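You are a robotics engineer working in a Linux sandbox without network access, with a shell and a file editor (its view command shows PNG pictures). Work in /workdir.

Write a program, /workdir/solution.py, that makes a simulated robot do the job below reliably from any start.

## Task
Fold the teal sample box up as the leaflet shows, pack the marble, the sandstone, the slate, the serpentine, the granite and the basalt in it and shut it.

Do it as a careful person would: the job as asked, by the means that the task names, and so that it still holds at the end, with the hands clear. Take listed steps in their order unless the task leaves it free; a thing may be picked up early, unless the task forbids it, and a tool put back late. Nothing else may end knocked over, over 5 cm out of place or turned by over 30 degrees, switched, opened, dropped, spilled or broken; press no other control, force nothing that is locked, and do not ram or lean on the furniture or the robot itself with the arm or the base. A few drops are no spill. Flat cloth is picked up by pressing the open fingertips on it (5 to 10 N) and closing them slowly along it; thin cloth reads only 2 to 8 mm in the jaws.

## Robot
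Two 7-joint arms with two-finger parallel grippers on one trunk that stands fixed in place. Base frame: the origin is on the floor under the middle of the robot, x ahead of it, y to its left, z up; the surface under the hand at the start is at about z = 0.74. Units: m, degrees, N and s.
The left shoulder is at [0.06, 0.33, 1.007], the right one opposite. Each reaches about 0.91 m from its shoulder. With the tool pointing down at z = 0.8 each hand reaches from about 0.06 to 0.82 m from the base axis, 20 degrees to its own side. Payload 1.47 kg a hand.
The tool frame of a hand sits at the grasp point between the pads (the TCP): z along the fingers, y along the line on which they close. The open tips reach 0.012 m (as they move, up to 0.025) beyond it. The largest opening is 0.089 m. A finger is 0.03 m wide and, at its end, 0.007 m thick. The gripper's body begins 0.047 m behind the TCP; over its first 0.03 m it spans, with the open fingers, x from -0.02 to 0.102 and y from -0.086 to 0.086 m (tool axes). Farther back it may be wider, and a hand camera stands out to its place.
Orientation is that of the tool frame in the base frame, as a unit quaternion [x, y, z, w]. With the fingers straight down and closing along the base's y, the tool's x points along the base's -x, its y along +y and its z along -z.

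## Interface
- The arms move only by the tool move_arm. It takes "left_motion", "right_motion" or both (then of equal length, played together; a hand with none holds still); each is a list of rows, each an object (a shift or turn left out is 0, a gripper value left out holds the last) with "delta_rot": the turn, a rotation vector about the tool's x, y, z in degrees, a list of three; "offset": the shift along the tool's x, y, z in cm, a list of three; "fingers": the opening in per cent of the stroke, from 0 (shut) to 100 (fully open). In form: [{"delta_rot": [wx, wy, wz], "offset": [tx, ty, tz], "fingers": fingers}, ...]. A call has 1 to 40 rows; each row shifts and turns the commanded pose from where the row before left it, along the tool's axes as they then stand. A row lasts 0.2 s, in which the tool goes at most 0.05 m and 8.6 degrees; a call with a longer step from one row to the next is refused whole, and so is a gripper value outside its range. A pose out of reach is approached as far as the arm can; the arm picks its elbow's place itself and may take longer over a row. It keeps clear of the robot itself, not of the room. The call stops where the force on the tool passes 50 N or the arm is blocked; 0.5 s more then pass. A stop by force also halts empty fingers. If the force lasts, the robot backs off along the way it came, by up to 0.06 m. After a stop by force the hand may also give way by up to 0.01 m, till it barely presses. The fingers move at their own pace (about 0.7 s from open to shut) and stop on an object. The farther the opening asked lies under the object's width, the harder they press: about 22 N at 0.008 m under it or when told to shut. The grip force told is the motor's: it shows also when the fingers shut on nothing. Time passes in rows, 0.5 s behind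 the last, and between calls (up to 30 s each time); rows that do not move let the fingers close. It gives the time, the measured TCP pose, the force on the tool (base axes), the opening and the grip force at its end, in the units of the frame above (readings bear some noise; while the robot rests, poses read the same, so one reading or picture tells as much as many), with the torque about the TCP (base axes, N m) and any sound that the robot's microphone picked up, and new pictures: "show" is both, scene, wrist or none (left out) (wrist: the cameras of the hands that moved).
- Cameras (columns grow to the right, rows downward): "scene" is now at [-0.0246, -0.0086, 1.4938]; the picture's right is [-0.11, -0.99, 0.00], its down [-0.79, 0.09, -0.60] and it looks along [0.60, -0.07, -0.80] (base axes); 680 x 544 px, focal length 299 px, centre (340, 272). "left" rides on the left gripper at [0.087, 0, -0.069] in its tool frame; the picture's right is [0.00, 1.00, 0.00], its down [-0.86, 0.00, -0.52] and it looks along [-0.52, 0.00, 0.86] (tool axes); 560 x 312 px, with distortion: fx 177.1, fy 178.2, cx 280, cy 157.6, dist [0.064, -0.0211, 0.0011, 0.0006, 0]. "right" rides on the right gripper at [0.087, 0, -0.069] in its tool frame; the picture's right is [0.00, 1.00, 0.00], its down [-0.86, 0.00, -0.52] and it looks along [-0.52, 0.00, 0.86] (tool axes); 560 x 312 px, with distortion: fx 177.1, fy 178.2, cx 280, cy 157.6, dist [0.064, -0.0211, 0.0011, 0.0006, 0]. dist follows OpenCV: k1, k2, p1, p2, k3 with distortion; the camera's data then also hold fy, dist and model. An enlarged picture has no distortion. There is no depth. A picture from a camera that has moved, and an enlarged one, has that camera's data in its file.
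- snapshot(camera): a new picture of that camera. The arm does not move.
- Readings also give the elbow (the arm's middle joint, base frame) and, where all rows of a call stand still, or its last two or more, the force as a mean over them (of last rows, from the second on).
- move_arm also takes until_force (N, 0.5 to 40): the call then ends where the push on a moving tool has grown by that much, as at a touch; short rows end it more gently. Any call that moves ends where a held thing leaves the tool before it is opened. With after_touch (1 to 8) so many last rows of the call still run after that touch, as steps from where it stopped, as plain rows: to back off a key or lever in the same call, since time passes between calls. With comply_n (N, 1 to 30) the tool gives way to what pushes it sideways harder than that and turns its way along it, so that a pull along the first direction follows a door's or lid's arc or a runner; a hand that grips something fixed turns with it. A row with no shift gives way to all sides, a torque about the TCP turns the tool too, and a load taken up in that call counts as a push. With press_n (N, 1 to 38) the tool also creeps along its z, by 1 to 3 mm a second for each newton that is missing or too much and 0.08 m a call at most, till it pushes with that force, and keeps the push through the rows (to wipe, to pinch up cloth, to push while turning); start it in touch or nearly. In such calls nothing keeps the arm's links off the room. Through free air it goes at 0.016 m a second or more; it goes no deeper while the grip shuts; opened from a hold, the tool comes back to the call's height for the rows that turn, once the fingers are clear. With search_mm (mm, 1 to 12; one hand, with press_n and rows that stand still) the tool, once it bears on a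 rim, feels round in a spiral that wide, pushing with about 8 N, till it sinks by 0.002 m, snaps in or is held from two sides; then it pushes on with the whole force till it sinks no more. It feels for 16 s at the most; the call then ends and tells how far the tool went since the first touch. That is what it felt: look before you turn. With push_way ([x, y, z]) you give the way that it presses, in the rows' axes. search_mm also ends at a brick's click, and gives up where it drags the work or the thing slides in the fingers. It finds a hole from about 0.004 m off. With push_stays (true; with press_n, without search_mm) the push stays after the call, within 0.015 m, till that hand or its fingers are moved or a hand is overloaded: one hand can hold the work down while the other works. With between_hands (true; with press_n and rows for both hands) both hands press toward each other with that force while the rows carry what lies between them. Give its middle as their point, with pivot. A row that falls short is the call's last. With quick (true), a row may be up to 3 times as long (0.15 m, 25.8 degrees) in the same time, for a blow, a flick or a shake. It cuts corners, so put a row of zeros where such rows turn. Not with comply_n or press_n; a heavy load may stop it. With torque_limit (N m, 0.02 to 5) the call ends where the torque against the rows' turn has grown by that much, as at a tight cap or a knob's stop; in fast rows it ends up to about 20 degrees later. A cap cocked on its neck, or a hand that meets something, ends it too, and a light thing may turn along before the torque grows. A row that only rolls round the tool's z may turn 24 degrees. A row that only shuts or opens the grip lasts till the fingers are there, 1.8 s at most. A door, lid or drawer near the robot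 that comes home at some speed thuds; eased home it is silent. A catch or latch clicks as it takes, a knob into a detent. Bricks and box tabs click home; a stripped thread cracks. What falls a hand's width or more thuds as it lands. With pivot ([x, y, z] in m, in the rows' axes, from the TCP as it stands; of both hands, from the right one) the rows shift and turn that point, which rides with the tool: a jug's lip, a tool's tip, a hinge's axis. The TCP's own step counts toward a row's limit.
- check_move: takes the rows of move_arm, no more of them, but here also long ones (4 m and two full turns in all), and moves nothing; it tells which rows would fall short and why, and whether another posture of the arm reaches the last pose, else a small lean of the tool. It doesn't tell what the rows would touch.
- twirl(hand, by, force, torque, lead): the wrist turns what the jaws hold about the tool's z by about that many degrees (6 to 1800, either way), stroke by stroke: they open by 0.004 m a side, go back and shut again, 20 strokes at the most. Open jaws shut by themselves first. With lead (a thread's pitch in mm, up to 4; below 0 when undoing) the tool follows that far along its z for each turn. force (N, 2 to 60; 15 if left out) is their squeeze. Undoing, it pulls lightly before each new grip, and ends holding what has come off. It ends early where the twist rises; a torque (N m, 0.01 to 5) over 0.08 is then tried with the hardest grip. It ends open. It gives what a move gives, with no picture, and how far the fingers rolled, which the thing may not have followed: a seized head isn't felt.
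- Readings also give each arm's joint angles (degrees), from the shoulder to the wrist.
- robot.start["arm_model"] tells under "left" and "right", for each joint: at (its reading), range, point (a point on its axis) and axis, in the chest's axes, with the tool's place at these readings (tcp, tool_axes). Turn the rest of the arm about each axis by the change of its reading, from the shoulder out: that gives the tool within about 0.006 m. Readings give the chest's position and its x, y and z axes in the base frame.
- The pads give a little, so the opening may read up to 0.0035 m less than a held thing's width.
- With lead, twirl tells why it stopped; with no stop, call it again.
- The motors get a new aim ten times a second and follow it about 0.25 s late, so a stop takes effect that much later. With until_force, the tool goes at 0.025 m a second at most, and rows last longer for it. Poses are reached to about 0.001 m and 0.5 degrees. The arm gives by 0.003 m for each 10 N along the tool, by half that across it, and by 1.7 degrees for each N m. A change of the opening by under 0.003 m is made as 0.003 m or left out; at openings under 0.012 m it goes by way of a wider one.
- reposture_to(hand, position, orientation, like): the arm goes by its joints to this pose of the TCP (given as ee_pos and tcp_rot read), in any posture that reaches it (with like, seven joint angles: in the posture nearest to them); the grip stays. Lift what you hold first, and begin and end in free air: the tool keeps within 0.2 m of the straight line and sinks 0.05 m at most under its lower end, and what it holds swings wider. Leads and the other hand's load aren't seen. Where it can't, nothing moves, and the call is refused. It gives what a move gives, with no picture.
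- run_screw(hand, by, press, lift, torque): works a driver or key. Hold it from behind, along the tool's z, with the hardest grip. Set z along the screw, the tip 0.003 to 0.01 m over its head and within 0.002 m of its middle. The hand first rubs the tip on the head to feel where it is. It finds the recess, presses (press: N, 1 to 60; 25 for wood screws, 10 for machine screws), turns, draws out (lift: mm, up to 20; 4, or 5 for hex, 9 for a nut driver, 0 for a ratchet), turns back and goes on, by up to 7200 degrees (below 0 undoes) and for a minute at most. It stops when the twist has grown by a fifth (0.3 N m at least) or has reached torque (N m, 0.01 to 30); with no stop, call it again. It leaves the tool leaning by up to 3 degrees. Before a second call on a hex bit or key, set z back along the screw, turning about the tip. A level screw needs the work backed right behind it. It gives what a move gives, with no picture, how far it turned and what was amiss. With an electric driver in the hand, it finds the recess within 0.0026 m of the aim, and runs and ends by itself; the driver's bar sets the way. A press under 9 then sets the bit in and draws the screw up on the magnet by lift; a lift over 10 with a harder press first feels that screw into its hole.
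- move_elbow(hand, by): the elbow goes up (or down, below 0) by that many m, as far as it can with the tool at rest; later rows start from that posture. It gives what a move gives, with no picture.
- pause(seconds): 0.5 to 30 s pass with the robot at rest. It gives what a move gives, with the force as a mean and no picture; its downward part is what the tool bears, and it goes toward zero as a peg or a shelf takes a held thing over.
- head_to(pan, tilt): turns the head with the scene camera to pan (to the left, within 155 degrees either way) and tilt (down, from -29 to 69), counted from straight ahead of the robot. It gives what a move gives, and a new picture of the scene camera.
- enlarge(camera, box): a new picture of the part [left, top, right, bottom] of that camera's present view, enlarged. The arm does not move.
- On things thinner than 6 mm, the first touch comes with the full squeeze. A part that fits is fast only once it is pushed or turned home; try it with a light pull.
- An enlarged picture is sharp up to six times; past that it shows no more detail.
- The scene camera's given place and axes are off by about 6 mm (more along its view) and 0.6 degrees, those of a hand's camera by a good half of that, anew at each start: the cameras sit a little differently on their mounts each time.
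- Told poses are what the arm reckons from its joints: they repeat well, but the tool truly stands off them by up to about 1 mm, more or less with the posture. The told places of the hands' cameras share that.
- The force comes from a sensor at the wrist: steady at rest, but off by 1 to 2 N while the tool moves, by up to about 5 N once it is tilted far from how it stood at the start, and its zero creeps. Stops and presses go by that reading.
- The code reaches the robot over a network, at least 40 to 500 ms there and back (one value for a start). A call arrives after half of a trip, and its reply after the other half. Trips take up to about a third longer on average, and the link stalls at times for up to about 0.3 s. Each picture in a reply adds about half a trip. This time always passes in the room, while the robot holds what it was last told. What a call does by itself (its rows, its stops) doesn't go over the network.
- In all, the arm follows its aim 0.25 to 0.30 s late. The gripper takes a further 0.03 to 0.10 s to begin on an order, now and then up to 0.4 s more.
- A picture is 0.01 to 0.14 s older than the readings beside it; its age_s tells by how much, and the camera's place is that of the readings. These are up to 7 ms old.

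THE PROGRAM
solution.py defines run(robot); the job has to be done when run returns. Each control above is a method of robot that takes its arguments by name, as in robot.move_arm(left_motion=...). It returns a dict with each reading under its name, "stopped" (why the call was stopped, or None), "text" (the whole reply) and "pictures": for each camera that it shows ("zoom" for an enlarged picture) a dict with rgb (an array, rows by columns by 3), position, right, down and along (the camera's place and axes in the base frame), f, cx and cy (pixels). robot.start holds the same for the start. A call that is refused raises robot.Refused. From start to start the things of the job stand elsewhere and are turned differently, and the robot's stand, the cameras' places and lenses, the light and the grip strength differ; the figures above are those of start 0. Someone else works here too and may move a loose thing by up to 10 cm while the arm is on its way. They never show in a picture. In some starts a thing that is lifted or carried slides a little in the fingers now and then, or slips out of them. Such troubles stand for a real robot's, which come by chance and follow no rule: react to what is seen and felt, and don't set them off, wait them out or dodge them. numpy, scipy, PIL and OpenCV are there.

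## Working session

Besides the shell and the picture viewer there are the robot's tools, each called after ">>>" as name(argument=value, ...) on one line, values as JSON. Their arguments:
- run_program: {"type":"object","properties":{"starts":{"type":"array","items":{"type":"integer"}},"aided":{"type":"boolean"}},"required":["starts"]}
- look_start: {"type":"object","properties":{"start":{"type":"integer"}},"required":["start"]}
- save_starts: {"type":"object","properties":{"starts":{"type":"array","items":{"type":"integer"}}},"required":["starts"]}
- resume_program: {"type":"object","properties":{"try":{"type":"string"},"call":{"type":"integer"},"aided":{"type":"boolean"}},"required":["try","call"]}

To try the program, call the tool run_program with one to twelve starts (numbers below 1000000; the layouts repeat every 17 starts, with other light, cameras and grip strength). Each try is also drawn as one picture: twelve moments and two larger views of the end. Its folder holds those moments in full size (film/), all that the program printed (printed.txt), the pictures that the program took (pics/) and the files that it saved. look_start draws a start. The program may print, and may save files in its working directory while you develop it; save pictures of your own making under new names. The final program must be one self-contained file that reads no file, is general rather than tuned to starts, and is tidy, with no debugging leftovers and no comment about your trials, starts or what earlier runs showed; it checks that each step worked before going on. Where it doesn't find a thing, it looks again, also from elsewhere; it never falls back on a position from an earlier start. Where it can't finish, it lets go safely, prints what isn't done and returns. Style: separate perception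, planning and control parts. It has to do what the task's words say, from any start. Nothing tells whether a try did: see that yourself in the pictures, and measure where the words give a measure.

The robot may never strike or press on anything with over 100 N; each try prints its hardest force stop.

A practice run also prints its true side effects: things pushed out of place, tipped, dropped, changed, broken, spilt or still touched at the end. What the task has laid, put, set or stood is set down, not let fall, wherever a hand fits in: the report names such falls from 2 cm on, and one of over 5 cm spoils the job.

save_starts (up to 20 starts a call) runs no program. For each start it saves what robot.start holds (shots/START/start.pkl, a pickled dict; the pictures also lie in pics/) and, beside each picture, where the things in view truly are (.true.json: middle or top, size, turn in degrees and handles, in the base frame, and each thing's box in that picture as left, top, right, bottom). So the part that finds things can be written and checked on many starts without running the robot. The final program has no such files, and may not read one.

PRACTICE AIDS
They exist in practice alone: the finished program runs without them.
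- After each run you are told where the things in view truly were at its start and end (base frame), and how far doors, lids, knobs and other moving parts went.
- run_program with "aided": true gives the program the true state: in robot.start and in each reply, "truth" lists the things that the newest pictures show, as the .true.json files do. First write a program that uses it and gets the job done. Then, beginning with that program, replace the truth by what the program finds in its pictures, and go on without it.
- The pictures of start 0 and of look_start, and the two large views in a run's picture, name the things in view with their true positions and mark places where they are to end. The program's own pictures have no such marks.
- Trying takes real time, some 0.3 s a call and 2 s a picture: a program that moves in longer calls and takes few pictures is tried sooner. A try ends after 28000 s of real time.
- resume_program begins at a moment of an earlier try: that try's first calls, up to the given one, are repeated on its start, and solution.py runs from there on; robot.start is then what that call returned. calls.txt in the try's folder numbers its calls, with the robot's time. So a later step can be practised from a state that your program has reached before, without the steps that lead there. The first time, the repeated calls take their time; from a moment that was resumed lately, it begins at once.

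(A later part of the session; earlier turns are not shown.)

```bash
cd /workdir && cat src/f_job.py
```

```text
# ======================================================================================================================
# The job
# ======================================================================================================================


class Job:
    """Each step begins and ends with the hands parked and a look at the box, and is repeated till it has worked."""

    def __init__(self, robot):
        self.arms, self.eyes = Arms(robot), Eyes(robot)
        self.box = self.table = None
        self.loose, self.packed = {}, {}
        self.locked = False
        self.goal = "finding the box and the stones"
        self.level = TABLE_Z + 200

    def do(self):
        self.survey()
        for s in (RIGHT, LEFT):
            ears = {f"{HAND[s]} {end} ear": (-13, -35, 5) for end in END.values()}
            self.achieve_fold([HAND[s] + " side"], 84, 80, self.fold_side, s, also=ears)
        for s in (LEFT, RIGHT):
            self.achieve_fold([HAND[s] + " front ear"], 93, 84, self.fold_ear, s, FRONT)
        self.achieve_fold(["front wall"], 25, 19, self.crease_front_wall)
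        self.achieve("locking the front wall", lambda: self.locked and self.box.folds["front wall"] > 85, self.roll_front_wall,
                     {"front wall": (89.5, 10, 95), "wall top": (85.5, 0, 95), "inner wall": (93.5, 0, 110)})
        self.achieve_place("bringing the back of the box within reach", place_within_reach(self.box, self.table))
        for s in (LEFT, RIGHT):
            self.achieve_fold([HAND[s] + " back ear"], 93, 84, self.fold_ear, s, BACK)
        self.clear_the_lid()
        self.achieve_fold(["back wall"], 39, 30, self.crease_back_wall)
        for name in STONES:
            self.achieve(f"packing the {name}", lambda: name in self.packed, lambda _: self.pack(name), {}, 6)
        self.achieve_place("setting the box straight", closing_place(self.box, self.table))
        self.achieve_fold(["left wing", "right wing"], 61, 45, self.fold_wings, also={"back wall": (45, 25, 70)})
        self.achieve_fold(["tuck flap"], 65, 50, self.fold_tuck_flap, also={"back wall": (45, 25, 70)})
        self.achieve("lowering the wings into the box", lambda: self.gape() < 50, self.guide_wings,
                     {"back wall": (88.5, 30, 92), "lid": (53, 0, 90), "left wing": (87, 40, 95), "right wing": (87, 40, 95)})
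        self.achieve("shutting the lid", lambda: self.gape() < 4, self.shut_lid,
                     {"back wall": (89.8, 80, 92), "lid": (89.5, 30, 96), "tuck flap": (90.5, 50, 100)})
        self.check_lid()

    def give_up(self, trouble):
        """Lets go, takes the hands away and tells what is not done."""
        with suppress(Trouble):
            self.arms.back_out()
            self.arms.park(self.level)
        missing = [name for name in STONES if name not in self.packed]
        print(f"Not done: {self.goal} ({trouble}). Not packed: {', '.join(missing) or 'none'}. The box is not shut.")

    # ---- Trying and checking -----------------------------------------------------------------------------------------

    def achieve(self, goal, reached, act, folds, tries=4):
        """Acts till the goal is reached. Folds gives, for the panels that it moves, the fold expected and its range."""
        self.goal = goal
        for attempt in range(tries):
            if reached():
                return
            self.level = self.box.corners()[:, 2].max() + 30
            expected = self.box.but(folds={name: fold[0] for name, fold in folds.items()})
            guesses = [expected, self.box]
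            try:
                act(attempt)
            except Trouble as trouble:
                print(f"While {goal}: {trouble}")
                self.arms.back_out()
                guesses.reverse()
            self.level = max(self.level, expected.corners()[:, 2].max() + 30, self.box.origin[2] + 100)
            self.arms.park(self.level)
            self.look([guess.but(self.box.origin, self.box.yaw) for guess in guesses], {name: fold[1:] for name, fold in folds.items()})
            self.look_for_stones()
        if not reached():
            raise Trouble(f"{tries} tries failed")

    def achieve_fold(self, names, expected, least, act, *arguments, also=None):
        self.achieve("folding the " + " and the ".join(names), lambda: all(self.box.folds[name] > least for name in names),
                     lambda attempt: act(attempt, *arguments),
                     dict.fromkeys(names, (expected, -30, expected + 25)) | (also or {}))

    def achieve_place(self, goal, place):
        self.achieve(goal, lambda: np.linalg.norm(self.box.origin - place.origin) < 10 and abs(self.box.yaw - place.yaw) < 3,
                     lambda _: self.slide_box(place), {})

    def look(self, guesses, moved):
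        box = self.eyes.look_at(guesses, moved)
        if box is None:
            raise Trouble("the box does not look as it should")
        self.box = box

    def look_for_stones(self):
        names = [name for name in STONES if name not in self.packed]
        if names:
            self.loose.update(self.eyes.find_stones(names, self.table, self.box))

    def approach(self, poses):
        """Brings the hands to just short of the box and makes sure that it still stands where it did."""
        self.arms.approach(poses, max(self.level, self.box.origin[2] + 100))
        if self.eyes.box_has_moved(self.box):
            raise Trouble("the box has moved")

    def gape(self):
        return 180 - self.box.folds["back wall"] - self.box.folds["lid"]

    def obstacles(self, leaving_out=()):
        stones = [stone for name, stone in self.loose.items() if name not in leaving_out]
        return np.vstack([self.table.leaflet_points(), stone_points(stones)])

    def survey(self):
        """Finds the blank, learns the cameras' mounts on it, and finds the table and the stones."""
        for s in HAND:
            self.arms.reposture(s)
        for _ in range(3):
            box = self.eyes.find_blank()
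            views = [self.eyes.last_look]
            for s in HAND:
                for pose in calibration_poses(box, s):
                    self.arms.move(s, [pose])
                    views.append(self.eyes.snapshot(HAND[s]))
                if s == RIGHT:
                    height = self.feel_table(box)
                self.arms.park(self.level)
            if not self.eyes.box_has_moved(box):
                break
        else:
            raise Trouble("the box keeps moving")
        self.box, self.eyes.mounts = calibrate(box.but([*box.origin[:2], height]), views, 0.1)
        self.table = TableMap(self.eyes.snapshot("scene"), self.box)
        self.look([self.box], {})
        self.look_for_stones()

    def feel_table(self, box):
        """The table's height, from a light touch on the flat blank's floor."""
        self.arms.move(RIGHT, [tip_pose(box, (0, 0, w), leaning(0)) for w in (120, 25)])
        if not self.arms.move(RIGHT, [tip_pose(box, (0, 0, -15), leaning(0))], 2, until_force=3):
            raise Trouble("the finger did not reach the box")
        return box.origin[2] + self.arms.tip(RIGHT, box)[2] - CARD + 0.4

    # ---- Holding and moving the box ----------------------------------------------------------------------------------

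    def grip_sides(self, hands, u, w, lean, other=None):
        """Grips the side walls of these hands, and tells their poses. The other hand may come along to a pose."""
        grips = {s: side_grip(self.box, s, u, w, lean) for s in hands}
        self.make_room([grip[1] for grip in grips.values()])
        self.approach({s: grip[0] for s, grip in grips.items()} | (other or {}))
        self.arms.descend({s: [grip[1]] for s, grip in grips.items()})
        self.arms.pinch({s: grip[2] for s, grip in grips.items()}, 6)
        return {s: grip[2][-1] for s, grip in grips.items()}

    def let_go(self, hands):
        self.arms.move_together({s: [self.arms.aim[s]._replace(opening=18)] * 3 for s in hands})
        self.arms.trail = []

    def slide_box(self, place):
        box, grips = self.box, self.grip_sides(HAND, 0, 32, 0)
        self.arms.move_together({s: slide_path(box, place, grip) for s, grip in grips.items()}, 12, 3, holding=True)
        self.box = box.but(place.origin, place.yaw)
        self.let_go(HAND)

    # ---- Folding -----------------------------------------------------------------------------------------------------

    def fold_side(self, attempt, s):
        """One hand holds the floor down; the other lifts the side by its edge and bends it far over."""
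        arms, box = self.arms, self.box
        u = side_place(box, s, self.obstacles())
        self.make_room([side_finger(box, s, u, SIDE_EDGE + 5, 0)])
        self.approach({-s: floor_hold(box, -s, u, 60), s: side_finger(box, s, u, SIDE_EDGE + 5, 60)})
        arms.descend({-s: [floor_hold(box, -s, u, 9)], s: [side_finger(box, s, u, SIDE_EDGE + 5, 9)]})
        arms.bear(-s, 22, -UP)
        relieved = arms.aim[-s]._replace(place=arms.aim[-s].place + arms.force(-s) * (0.5, 0.5, 0))
        arms.press(-s, 22, -UP, [between(arms.aim[-s], relieved, min(1, k / 5)) for k in range(1, 8)], push_stays=True)
        arms.move(s, [side_finger(box, s, u, SIDE_EDGE + 5, 4)], 4)
        if not arms.move(s, [side_finger(box, s, u, SIDE_EDGE + 5, -5)], 2, until_force=3):
            raise Trouble("the finger did not reach the table")
        table, edge = arms.tip(s, box)[2], SIDE_EDGE
        if box.folds[HAND[s] + " side"] < 10:
            edge = self.lift_edge(s, u, table, 11 + attempt)
        up, over, back = side_strokes(box, s, u, edge, table, 155 + 3 * attempt)
        arms.move(s, up, 6)
        arms.move(s, over, 4)
        arms.wait(5 + 2 * attempt)
        arms.move(s, back, 8)
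        arms.trail = []
        arms.rise(-s, box.origin[2] + 100)

    def lift_edge(self, s, u, table, newtons):
        """Pushes on the cut edge and carries it up by friction, which leaves it standing off the table. Tells its v."""
        arms, box = self.arms, self.box
        inward = -s * box.axes[:, 1]
        arms.move(s, [side_finger(box, s, u, SIDE_EDGE + 2, table - 0.3)], 2)
        arms.bear(s, newtons, inward, 7)
        edge = s * arms.tip(s, box, -FINGER_HALF)[1]
        if abs(edge - SIDE_EDGE) > 6:
            raise Trouble("the side's edge is not where it was seen")
        arms.aim[s] = side_finger(box, s, u, edge, table)
        arms.press(s, newtons, inward, edge_arc(box, s, u, edge, table))
        arms.aim[s] = arms.aim[s]._replace(place=arms.aim[s].place + 4 * inward)
        arms.move(s, [side_finger(box, s, u, edge + 8, arms.tip(s, box)[2])], 5)
        arms.resync(s)
        return edge

    def fold_ear(self, attempt, s, end):
        down, sweep, squeeze, away = ear_strokes(self.box, s, end, 18 - 2 * attempt)
        self.make_room(down + sweep)
        self.grip_sides([-s], 0, 22, 0, {s: down[0]})
        self.arms.descend({s: down[1:]})
        self.arms.move(s, sweep, 5)
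        self.arms.move(s, squeeze, 3)
        self.arms.wait(2.5 + attempt)
        self.arms.move(s, away, 10)
        self.let_go([-s])

    def pitch(self, end, top, seconds):
        """Creases a wall against the table, with the hand that does it most easily and as far as that reaches."""
        points = self.obstacles()
        s = min(HAND, key=lambda hand: awkwardness(hand, pitch_path(self.box, hand, end, top), 0, points))
        path = list(itertools.takewhile(lambda pose: strain(s, pose) < 0.97, pitch_path(self.box, s, end, top)))
        self.grip_sides([s], *PITCH_GRIP[end])
        self.arms.move(s, path, 20, 5, holding=True)
        self.arms.wait(seconds)
        self.arms.move(s, path[::-1], 20, 5, holding=True)
        self.let_go([s])

    def crease_front_wall(self, attempt):
        self.pitch(FRONT, 56 + 4 * attempt, 0.5 + attempt)

    def crease_back_wall(self, attempt):
        self.pitch(BACK, 95, 3 + 2 * attempt)

    def roll_front_wall(self, attempt):
        """One hand rolls the flap over the ears while the other holds the box; that one then seats the tabs."""
        arms, box = self.arms, self.box
        s = min(HAND, key=lambda hand: max(strain(hand, pose) for stroke in roll_strokes(box, hand) for pose in stroke))
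        down, up, over, low = roll_strokes(box, s)
        self.make_room(down)
        self.grip_sides([-s], 38, 18, 0, {s: down[0]})
        arms.descend({s: down[1:]})
        arms.move(s, up, 8)
        arms.move(s, over, 4)
        arms.move(s, low, 3)
        arms.bear(s, 22, -UP)
        self.let_go([-s])
        arms.rise(-s, box.origin[2] + 85)
        arms.clicks = 0
        for _ in range(3):
            self.seat_tabs(-s)
            if arms.clicks:
                self.locked = True
                break
        arms.rise(s, box.origin[2] + 100)

    def seat_tabs(self, s):
        arms = self.arms
        down, squeeze, rock, off, onto = pinch_strokes(self.box, s)
        arms.move(s, down[:1])
        arms.descend({s: down[1:]})
        arms.move(s, squeeze, 3)
        arms.move(s, rock, 3, 2)
        if arms.gap(s) > 12.5:
            arms.move(s, rock, 3, 2)
        arms.move(s, off, 3)
        arms.move(s, onto, 20)
        for newtons, rows in ((8, 6), (24, 14)):
            arms.bear(s, newtons, -UP, rows)
        arms.rise(s, self.box.origin[2] + 85)
        arms.trail = []

    # ---- Packing -----------------------------------------------------------------------------------------------------

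    def grip_width(self, name):
        return STONE_SIZE[0] if STONES.index(name) < len(OUTER_SLOTS) else STONE_SIZE[1]

    def clear_the_lid(self):
        """Sets aside the stones that the raised lid would keep the hands from."""
        lid = card_points(self.box.but(folds={"back wall": 40}))
        for name in list(self.loose):
            def reachable():
                stone = self.loose.get(name)
                return stone is None or best_grip(stone, HAND, [self.grip_width(name)], [0], lid).effort < 0.9

            self.achieve(f"setting the {name} aside", reachable, lambda _: self.set_aside(name), {})

    def make_room(self, poses):
        """Sets aside the stones that lie where a hand has to go."""
        for name, stone in list(self.loose.items()):
            if min(clearance([pose], pose.opening, stone_points([stone])) for pose in poses) < 2:
                self.set_aside(name)
                self.arms.park(self.level)

    def set_aside(self, name):
        stone, points = self.loose[name], np.vstack([self.obstacles([name]), card_points(self.box)])
        grip = best_grip(stone, HAND, stone.size[:2], (0, 20, 35), points)
        others = [other for key, other in self.loose.items() if key != name]
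        goal = free_spot(stone, grip.hand, self.box, self.table, others)
        if goal is None:
            raise Trouble("there is no free place on the table")
        self.loose[name] = self.transfer(name, grip, goal, 0, points)

    def pack(self, name):
        if name not in self.loose:
            raise Trouble("it is not to be seen")
        box, stone = self.box, self.loose[name]
        points = np.vstack([self.obstacles([name]), card_points(box)])
        slots = [slot for slot in OUTER_SLOTS + MIDDLE_SLOTS if slot not in self.packed.values()]
        slots = [slot for slot in slots if slot in OUTER_SLOTS] or slots[:1]
        options = []
        for s in HAND:
            grip = best_grip(stone, [s], [self.grip_width(name)], [0], points)
            for slot in slots:
                for goal in (slot_stone(box, slot), half_turned(slot_stone(box, slot))):
                    effort = max(grip.effort, strain(s, stone_pose(goal, grip, 6)))
                    crossings = int(s * slot[1] < 0) + int(s * box.local(stone.origin)[1] < 0)
                    options.append((effort > 0.95, effort + 0.3 * crossings - slot[0] / 1000, grip, slot, goal))
        too_hard, _, grip, slot, goal = min(options, key=lambda option: option[:2])
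        if too_hard:
            self.set_aside(name)
        else:
            self.transfer(name, grip, goal, LAST_SLIDE * (slot == MIDDLE_SLOTS[-1]), points)
            self.packed[name] = slot

    def transfer(self, name, grip, goal, slide, points):
        """Picks the stone up, sets it down at the goal, and tells how it lies there."""
        arms, s, width = self.arms, grip.hand, grip.width
        stone = self.loose.pop(name)
        arms.approach({s: stone_pose(stone, grip, 45)}, self.level)
        stone = self.eyes.check_stone(s, stone)
        if stone is None:
            raise Trouble("it is no longer where it was seen")
        arms.descend({s: [stone_pose(stone, grip, w) for w in (32, 6)]})
        squeeze = width - 12
        arms.open(s, squeeze)
        self.check_grip(s, width)

        def over_goal(w, back=0):
            pose = stone_pose(goal, grip, w, squeeze)
            return pose._replace(place=pose.place + back * self.box.axes[:, 0])

        path = carry_path(s, arms.aim[s], over_goal(6, slide), self.box, width, points)
        arms.move(s, path[:1], 20, holding=True)
        arms.move(s, path[1:], 35, holding=True)
        self.check_grip(s, width)
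        arms.move(s, [over_goal(14, slide)], 15, holding=True)
        if slide:
            arms.move(s, [over_goal(9, slide), over_goal(9)], 3, holding=True)
        arms.move(s, [over_goal(3)], 2, holding=True, until_force=4)
        arms.open(s, width + 3.5)
        arms.trail = []
        arms.move(s, [raised(arms.aim[s], 25)], 10)
        arms.move(s, [stone_pose(goal, grip, 58)], 20)
        placed = self.eyes.check_stone(s, goal) or self.eyes.check_stone(s, half_turned(goal))
        if placed is None:
            raise Trouble("it does not lie where it was put")
        return placed

    def check_grip(self, s, width):
        if abs(self.arms.gap(s) - width) > 5:
            raise Trouble("the stone is not in the fingers")

    # ---- Shutting ----------------------------------------------------------------------------------------------------

    def crease_flaps(self, strokes, seconds):
        """Raises the lid by its flaps, grips them and bends them over."""
        down, up, grip, fold, away = by_stroke(strokes)
        self.approach({s: path[0] for s, path in down.items()})
        self.arms.descend(down)
        self.arms.move_together(up, 12)
        self.arms.pinch(grip, 10)
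        self.arms.move_together(fold)
        self.arms.wait(seconds)
        self.arms.move_together(away)

    def fold_wings(self, attempt):
        self.crease_flaps({s: wing_strokes(self.box, s, 108) for s in HAND}, 3 + 2 * attempt)

    def fold_tuck_flap(self, attempt):
        self.crease_flaps({RIGHT: tuck_strokes(self.box, RIGHT, 118)}, 3 + 2 * attempt)

    def guide_wings(self, attempt):
        """Both hands hold the wings in while they lower the lid, till the wings are between the side walls."""
        down, up, forward, away = by_stroke({s: guide_strokes(self.box, s) for s in HAND})
        self.approach({s: path[0] for s, path in down.items()})
        self.arms.descend(down)
        self.arms.move_together(up, 15)
        self.arms.move_together(forward, 8)
        self.arms.wait(3 + 2 * attempt)
        self.arms.move_together(away, 8)

    def shut_lid(self, _):
        """One hand backs the box while the other tucks the flap in and presses the lid down."""
        arms, stop = self.arms, backstop(self.box, LEFT)
        down, fold, press = shut_strokes(self.box, RIGHT)
        self.approach({LEFT: stop[0]})
        arms.descend({LEFT: stop[1:2]})
        arms.move(LEFT, stop[2:], 5)
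        arms.approach({RIGHT: down[0]}, self.level)
        arms.descend({RIGHT: down[1:]})
        arms.move(RIGHT, fold, 4, 4)
        arms.move(RIGHT, press, 4, 4)
        arms.wait(2)
        arms.rise(RIGHT, self.level)
        arms.move(LEFT, stop[1::-1], 20)

    def check_lid(self):
        views = [self.eyes.last_look]
        for s in HAND:
            self.arms.approach({s: tip_pose(self.box, (0, s * 170, 110), outward(s), FULL_GAP)}, self.level)
            views.append(self.eyes.snapshot(HAND[s]))
        self.arms.park(self.level)
        self.box = refine_box(self.box, views, ["back wall", "lid"], (6, 4, 2, 2), 6)


def run(robot):
    job = Job(robot)
    try:
        job.do()
    except Trouble as trouble:
        job.give_up(trouble)
```

```bash
cd /workdir && cat src/a_geometry.py src/e_control.py
```

```text
"""Fold the teal sample box as the leaflet shows, pack the six stones in it and shut it.

Parts: geometry, perception, planning, control and the job itself. Lengths are in mm and angles in degrees.
The box frame has u toward the lid, v to the left and w up from the table.
"""
import itertools
import re
from collections import namedtuple
from contextlib import suppress

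import cv2
import numpy as np
from scipy.optimize import linear_sum_assignment
from scipy.spatial.transform import Rotation

# ======================================================================================================================
# Geometry
# ======================================================================================================================

LEFT, RIGHT = 1, -1
FRONT, BACK = -1, 1
HAND = {LEFT: "left", RIGHT: "right"}
END = {FRONT: "front", BACK: "back"}
UP = np.array([0.0, 0.0, 1.0])
TABLE_Z = 740.0

CARD = 3.0
SIDE_HINGE, WALL_HINGE, WING_HINGE = 111.5, 66.5, 107.0
EAR_HINGE = {FRONT: -64.0, BACK: 63.2}
WALL, LID, SIDE_EDGE = 51.0, 123.0, 162.7

STONES = ("marble", "sandstone", "slate", "serpentine", "granite", "basalt")
STONE_SIZE = np.array([55.0, 40.0, 20.0])
LABEL_SIZE, LABEL_OFFSET = (51.0, 13.5), 10.5

Panel = namedtuple("Panel", "parent hinge outward outline")


class Trouble(Exception):
    """A step cannot be finished."""


def sin(angle):
    return np.sin(np.radians(angle))


def cos(angle):
    return np.cos(np.radians(angle))


def unit(vector):
    vector = np.asarray(vector, float)
    return vector / np.linalg.norm(vector, axis=-1, keepdims=True)


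def turn(axis, angle):
    """The rotation matrix for an angle about an axis."""
    return cv2.Rodrigues(np.radians(angle) * np.asarray(axis, float))[0]


def angle_between(first, second):
    return np.degrees(np.arccos(np.clip((np.trace(first.T @ second) - 1) / 2, -1, 1)))


def wrap(angle, period=360.0):
    return (angle + period / 2) % period - period / 2


def blank_panels():
    """The panels of the flat blank, each after the one that it hangs on."""

    def both_halves(half):
        return np.array(half + [(u, -v) for u, v in reversed(half)], float)

    panels = {
        "floor": Panel(None, (0, 0), (1, 0), both_halves([(-66.5, 111.5), (66.5, 111.5)])),
        "front wall": Panel("floor", (-66.5, 0), (-1, 0), both_halves([(-117.5, 113), (-66.5, 113)])),
        "wall top": Panel("front wall", (-117.5, 0), (-1, 0), both_halves([(-124.5, 109.1), (-117.5, 109.1)])),
        "inner wall": Panel("wall top", (-124.5, 0), (-1, 0), both_halves(
            [(-173.5, 45), (-176.5, 46.5), (-176.5, 78.5), (-173.5, 80), (-173.5, 106.1), (-124.5, 109)])),
        "back wall": Panel("floor", (66.5, 0), (1, 0), both_halves([(66.5, 111.6), (117.5, 111.6)])),
        "lid": Panel("back wall", (117.5, 0), (1, 0), both_halves([(117.5, 107.7), (240.5, 107.7)])),
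        "tuck flap": Panel("lid", (240.5, 0), (1, 0), both_halves([(240.5, 102.2), (283.1, 90.5)])),
    }
    ear = np.array([(0, 115.3), (0, 160.8), (38.5, 160.8), (58.7, 151), (58.7, 115.3)])
    side = np.array([(EAR_HINGE[FRONT], SIDE_HINGE), (EAR_HINGE[FRONT], SIDE_EDGE), (EAR_HINGE[BACK], SIDE_EDGE),
                     (EAR_HINGE[BACK], SIDE_HINGE)])
    wing = np.array([(123.9, 107), (124.8, 113), (128.8, 120.5), (137.6, 130.2), (152.3, 140.5), (170.5, 150.1),
                     (217.3, 150.1), (234.1, 107)])
    for s, hand in HAND.items():
        panels[hand + " side"] = Panel("floor", (0, s * SIDE_HINGE), (0, s), side * (1, s))
        for e, end in END.items():
            panels[f"{hand} {end} ear"] = Panel(hand + " side", (EAR_HINGE[e], 0), (e, 0), ear * (e, s) + (EAR_HINGE[e], 0))
        panels[hand + " wing"] = Panel("lid", (0, s * WING_HINGE), (0, s), wing * (1, s))
    return panels


PANELS = blank_panels()


class Frame:
    """A place on the table, turned about the vertical."""

    def __init__(self, origin, yaw):
        self.origin = np.array(origin, float)
        self.yaw = float(yaw)
        self.axes = turn(UP, yaw)

    def point(self, *local):
        return self.origin + self.axes @ local

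    def local(self, point):
        return (point - self.origin) @ self.axes


class Box(Frame):
    """Where the box stands and how far each of its panels is folded up."""

    def __init__(self, origin, yaw, folds=None):
        super().__init__(origin, yaw)
        self.folds = dict.fromkeys(PANELS, 0.0) | (folds or {})

    def but(self, origin=None, yaw=None, folds=None):
        return Box(self.origin if origin is None else origin, self.yaw if yaw is None else yaw,
                   self.folds | (folds or {}))

    def placements(self):
        """For each panel, the rotation and shift that take its points from the flat blank to the base frame."""
        placed = {None: (self.axes, self.origin)}
        for name, panel in PANELS.items():
            axes, shift = placed[panel.parent]
            fold = turn((panel.outward[1], -panel.outward[0], 0), self.folds[name])
            hinge = np.array([*panel.hinge, CARD / 2])
            placed[name] = (axes @ fold, shift + axes @ (hinge - fold @ hinge))
        return (np.array([placed[name][0] for name in PANELS]), np.array([placed[name][1] for name in PANELS]))

    def corners(self, names=PANELS):
        """The corners of these panels, in the base frame."""
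        return np.vstack([np.column_stack([panel.outline, np.full(len(panel.outline), CARD / 2)]) @ axes.T + shift
                          for (name, panel), axes, shift in zip(PANELS.items(), *self.placements()) if name in names])


class Stone(Frame):
    """A block by the middle of its foot; its size is along its own x, y and z."""

    def __init__(self, origin, yaw, size=STONE_SIZE):
        super().__init__(origin, yaw)
        self.size = np.array(size, float)

    def but(self, origin, yaw):
        return Stone(origin, yaw, self.size)


# ======================================================================================================================
# Control
# ======================================================================================================================


class Arms:
    """Moves the hands through poses, and remembers the way that they came so that they can back out along it."""

    POSTURE = [5, -25, -10, 130, -5, 70, -15]

    def __init__(self, robot):
        self.robot = robot
        self.reading = robot.start
        self.aim = {s: self.pose(s)._replace(opening=None) for s in HAND}
        self.parked = set()
        self.trail = []
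        self.clicks = 0

    def pose(self, s):
        return Pose(np.array(self.reading[HAND[s] + "_ee_pos"]) * 1000,
                    Rotation.from_quat(self.reading[HAND[s] + "_tcp_rot"]).as_matrix(), self.gap(s))

    def gap(self, s):
        return self.reading[HAND[s] + "_finger_gap"] * 1000

    def force(self, s):
        return np.array(self.reading[HAND[s] + "_contact_force"])

    def tip(self, s, frame, x=0):
        pose = self.pose(s)
        return frame.local(pose.place + pose.axes @ (x, 0, tip_depth(pose.opening)))

    def resync(self, s):
        self.aim[s] = self.pose(s)._replace(opening=self.aim[s].opening)

    def call(self, control, **arguments):
        try:
            self.reading = getattr(self.robot, control)(**arguments)
        except self.robot.Refused as refusal:
            raise Trouble(f"the robot refused: {refusal}") from None
        self.clicks += sum(line.count("click") for line in self.reading["text"].splitlines() if "heard" in line)

    def wait(self, seconds):
        self.call("pause", seconds=seconds)

    def legs(self, paths, step, twist):
        """Cuts the hands' paths into common legs of at most one row each."""
        legs, now = [], {s: self.aim[s] for s in paths}
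        for goals in (dict(zip(paths, poses)) for poses in zip(*paths.values())):
            count = max(1, *(int(np.ceil(max(np.linalg.norm(goal.place - now[s].place) / step,
                                             angle_between(now[s].axes, goal.axes) / twist) - 1e-6))
                             for s, goal in goals.items()))
            legs += [{s: between(now[s], goal, k / count) for s, goal in goals.items()} for k in range(1, count + 1)]
            now = goals
        return legs

    def rows(self, s, poses):
        rows = []
        for last, pose in zip([self.aim[s]] + poses, poses):
            rows.append({"offset": ((pose.place - last.place) @ last.axes / 10).tolist(),
                         "delta_rot": Rotation.from_matrix(last.axes.T @ pose.axes).as_rotvec(degrees=True).tolist()})
            if pose.opening != last.opening:
                rows[-1]["fingers"] = float(np.clip(pose.opening / FULL_GAP * 100, 0, 100))
        return rows

    def play(self, legs, **options):
        """Plays legs in one call. Tells how many of them ran, why it stopped, and by how many mm a pose fell short."""
        before = {s: self.aim[s]._replace(opening=self.rest_opening(s)) for s in legs[0]}
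        motions = {HAND[s] + "_motion": self.rows(s, [leg[s] for leg in legs]) for s in before}
        self.call("move_arm", **motions, **options)
        stopped = self.reading["stopped"] or ""
        missed = re.findall(r"row (\d+):[^)]*short by ([\d.]+) m", self.reading["text"])
        done = min([len(legs)] + [int(row) for row in re.findall(r"row (\d+)", stopped)[:1] + [row for row, _ in missed]])
        self.trail += ([before] + legs)[:done]
        self.aim.update(legs[done - 1])
        if stopped or missed or "press_n" in options:
            for s in before:
                self.resync(s)
        return done, stopped, max((1000 * float(lack) + 0.1 for _, lack in missed), default=0)

    def move_together(self, paths, step=45, twist=8, holding=False, slack=8, **options):
        """Plays the hands' paths, of equal length, together. Tells whether a touch that was asked for ended them."""
        self.parked -= set(paths)
        legs, hitches = self.legs(paths, step, twist), 0
        while legs:
            done, stopped, short = self.play(legs[:40], **options)
            if "as was asked" in stopped:
                return True
            if stopped and (holding or "held thing left" not in stopped):
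                for s in paths:
                    self.aim[s] = self.aim[s]._replace(opening=None)
                raise Trouble(stopped)
            hitches += bool(stopped or short)
            if short > slack or hitches > 12:
                raise Trouble("a pose lies out of reach")
            rest = legs[done - bool(stopped):]
            legs = self.legs({s: [leg[s] for leg in rest] for s in paths}, step, twist)
        return False

    def move(self, s, path, step=45, twist=8, **options):
        return self.move_together({s: path}, step, twist, **options)

    def press(self, s, newtons, way, path, **options):
        """Follows the path while pushing that way (base axes)."""
        self.move(s, path, press_n=newtons, push_way=(way @ self.pose(s).axes).tolist(), **options)

    def bear(self, s, newtons, way, rows=8):
        """Pushes that way on the spot, and keeps the push till the hand moves again."""
        self.press(s, newtons, way, [self.aim[s]] * rows, push_stays=True)

    def open(self, s, gap):
        self.move(s, [self.aim[s]._replace(opening=gap)] * 3)

    def rise(self, s, level):
        """Straight up till the fingertips are at that level; ends any push."""
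        self.resync(s)
        self.move(s, [lifted(self.aim[s], level)])
        self.resync(s)

    def approach(self, poses, level):
        """Brings the hands over these poses, not lower than the level, and down to them."""
        self.move_together({s: [lifted(pose, level), pose] for s, pose in poses.items()})

    def descend(self, paths):
        """Goes slowly where nothing should be in the way, and no farther if something is."""
        if self.move_together(paths, 5, until_force=10):
            raise Trouble("the fingers came down on something")

    def pinch(self, paths, widest):
        """Plays paths that end with the fingers shut on card."""
        self.move_together(paths, 4)
        if any(self.gap(s) > 5 for s in paths):
            self.wait(1.5)
        if not all(1.2 < self.gap(s) < widest for s in paths):
            raise Trouble("the card is not in the fingers")

    def back_out(self):
        """Goes back the way that the hands came, which also undoes their grips."""
        trail, self.trail = self.trail[::-1], []
        for _, legs in itertools.groupby(trail, key=sorted):
            legs = list(legs)
            with suppress(Trouble):
                self.move_together({s: [leg[s] for leg in legs] for s in legs[0]}, slack=np.inf)

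    def park(self, level):
        """Lifts the hands to the level and takes them out of the scene camera's view of the work."""
        for s in set(HAND) - self.parked:
            with suppress(Trouble):
                self.move(s, [lifted(self.aim[s], level)._replace(opening=self.rest_opening(s))], slack=np.inf)
        for s in set(HAND) - self.parked:
            with suppress(Trouble):
                self.move(s, [lifted(park_pose(s), level)], slack=np.inf)
            self.reposture(s)
        self.trail = []

    def rest_opening(self, s):
        return self.gap(s) if self.aim[s].opening is None else self.aim[s].opening

    def reposture(self, s):
        pose = park_pose(s)
        self.call("reposture_to", hand=HAND[s], position=(pose.place / 1000).tolist(),
                  orientation=Rotation.from_matrix(pose.axes).as_quat().tolist(), like=self.POSTURE)
        self.aim[s] = pose._replace(opening=self.aim[s].opening)
        self.parked.add(s)
```

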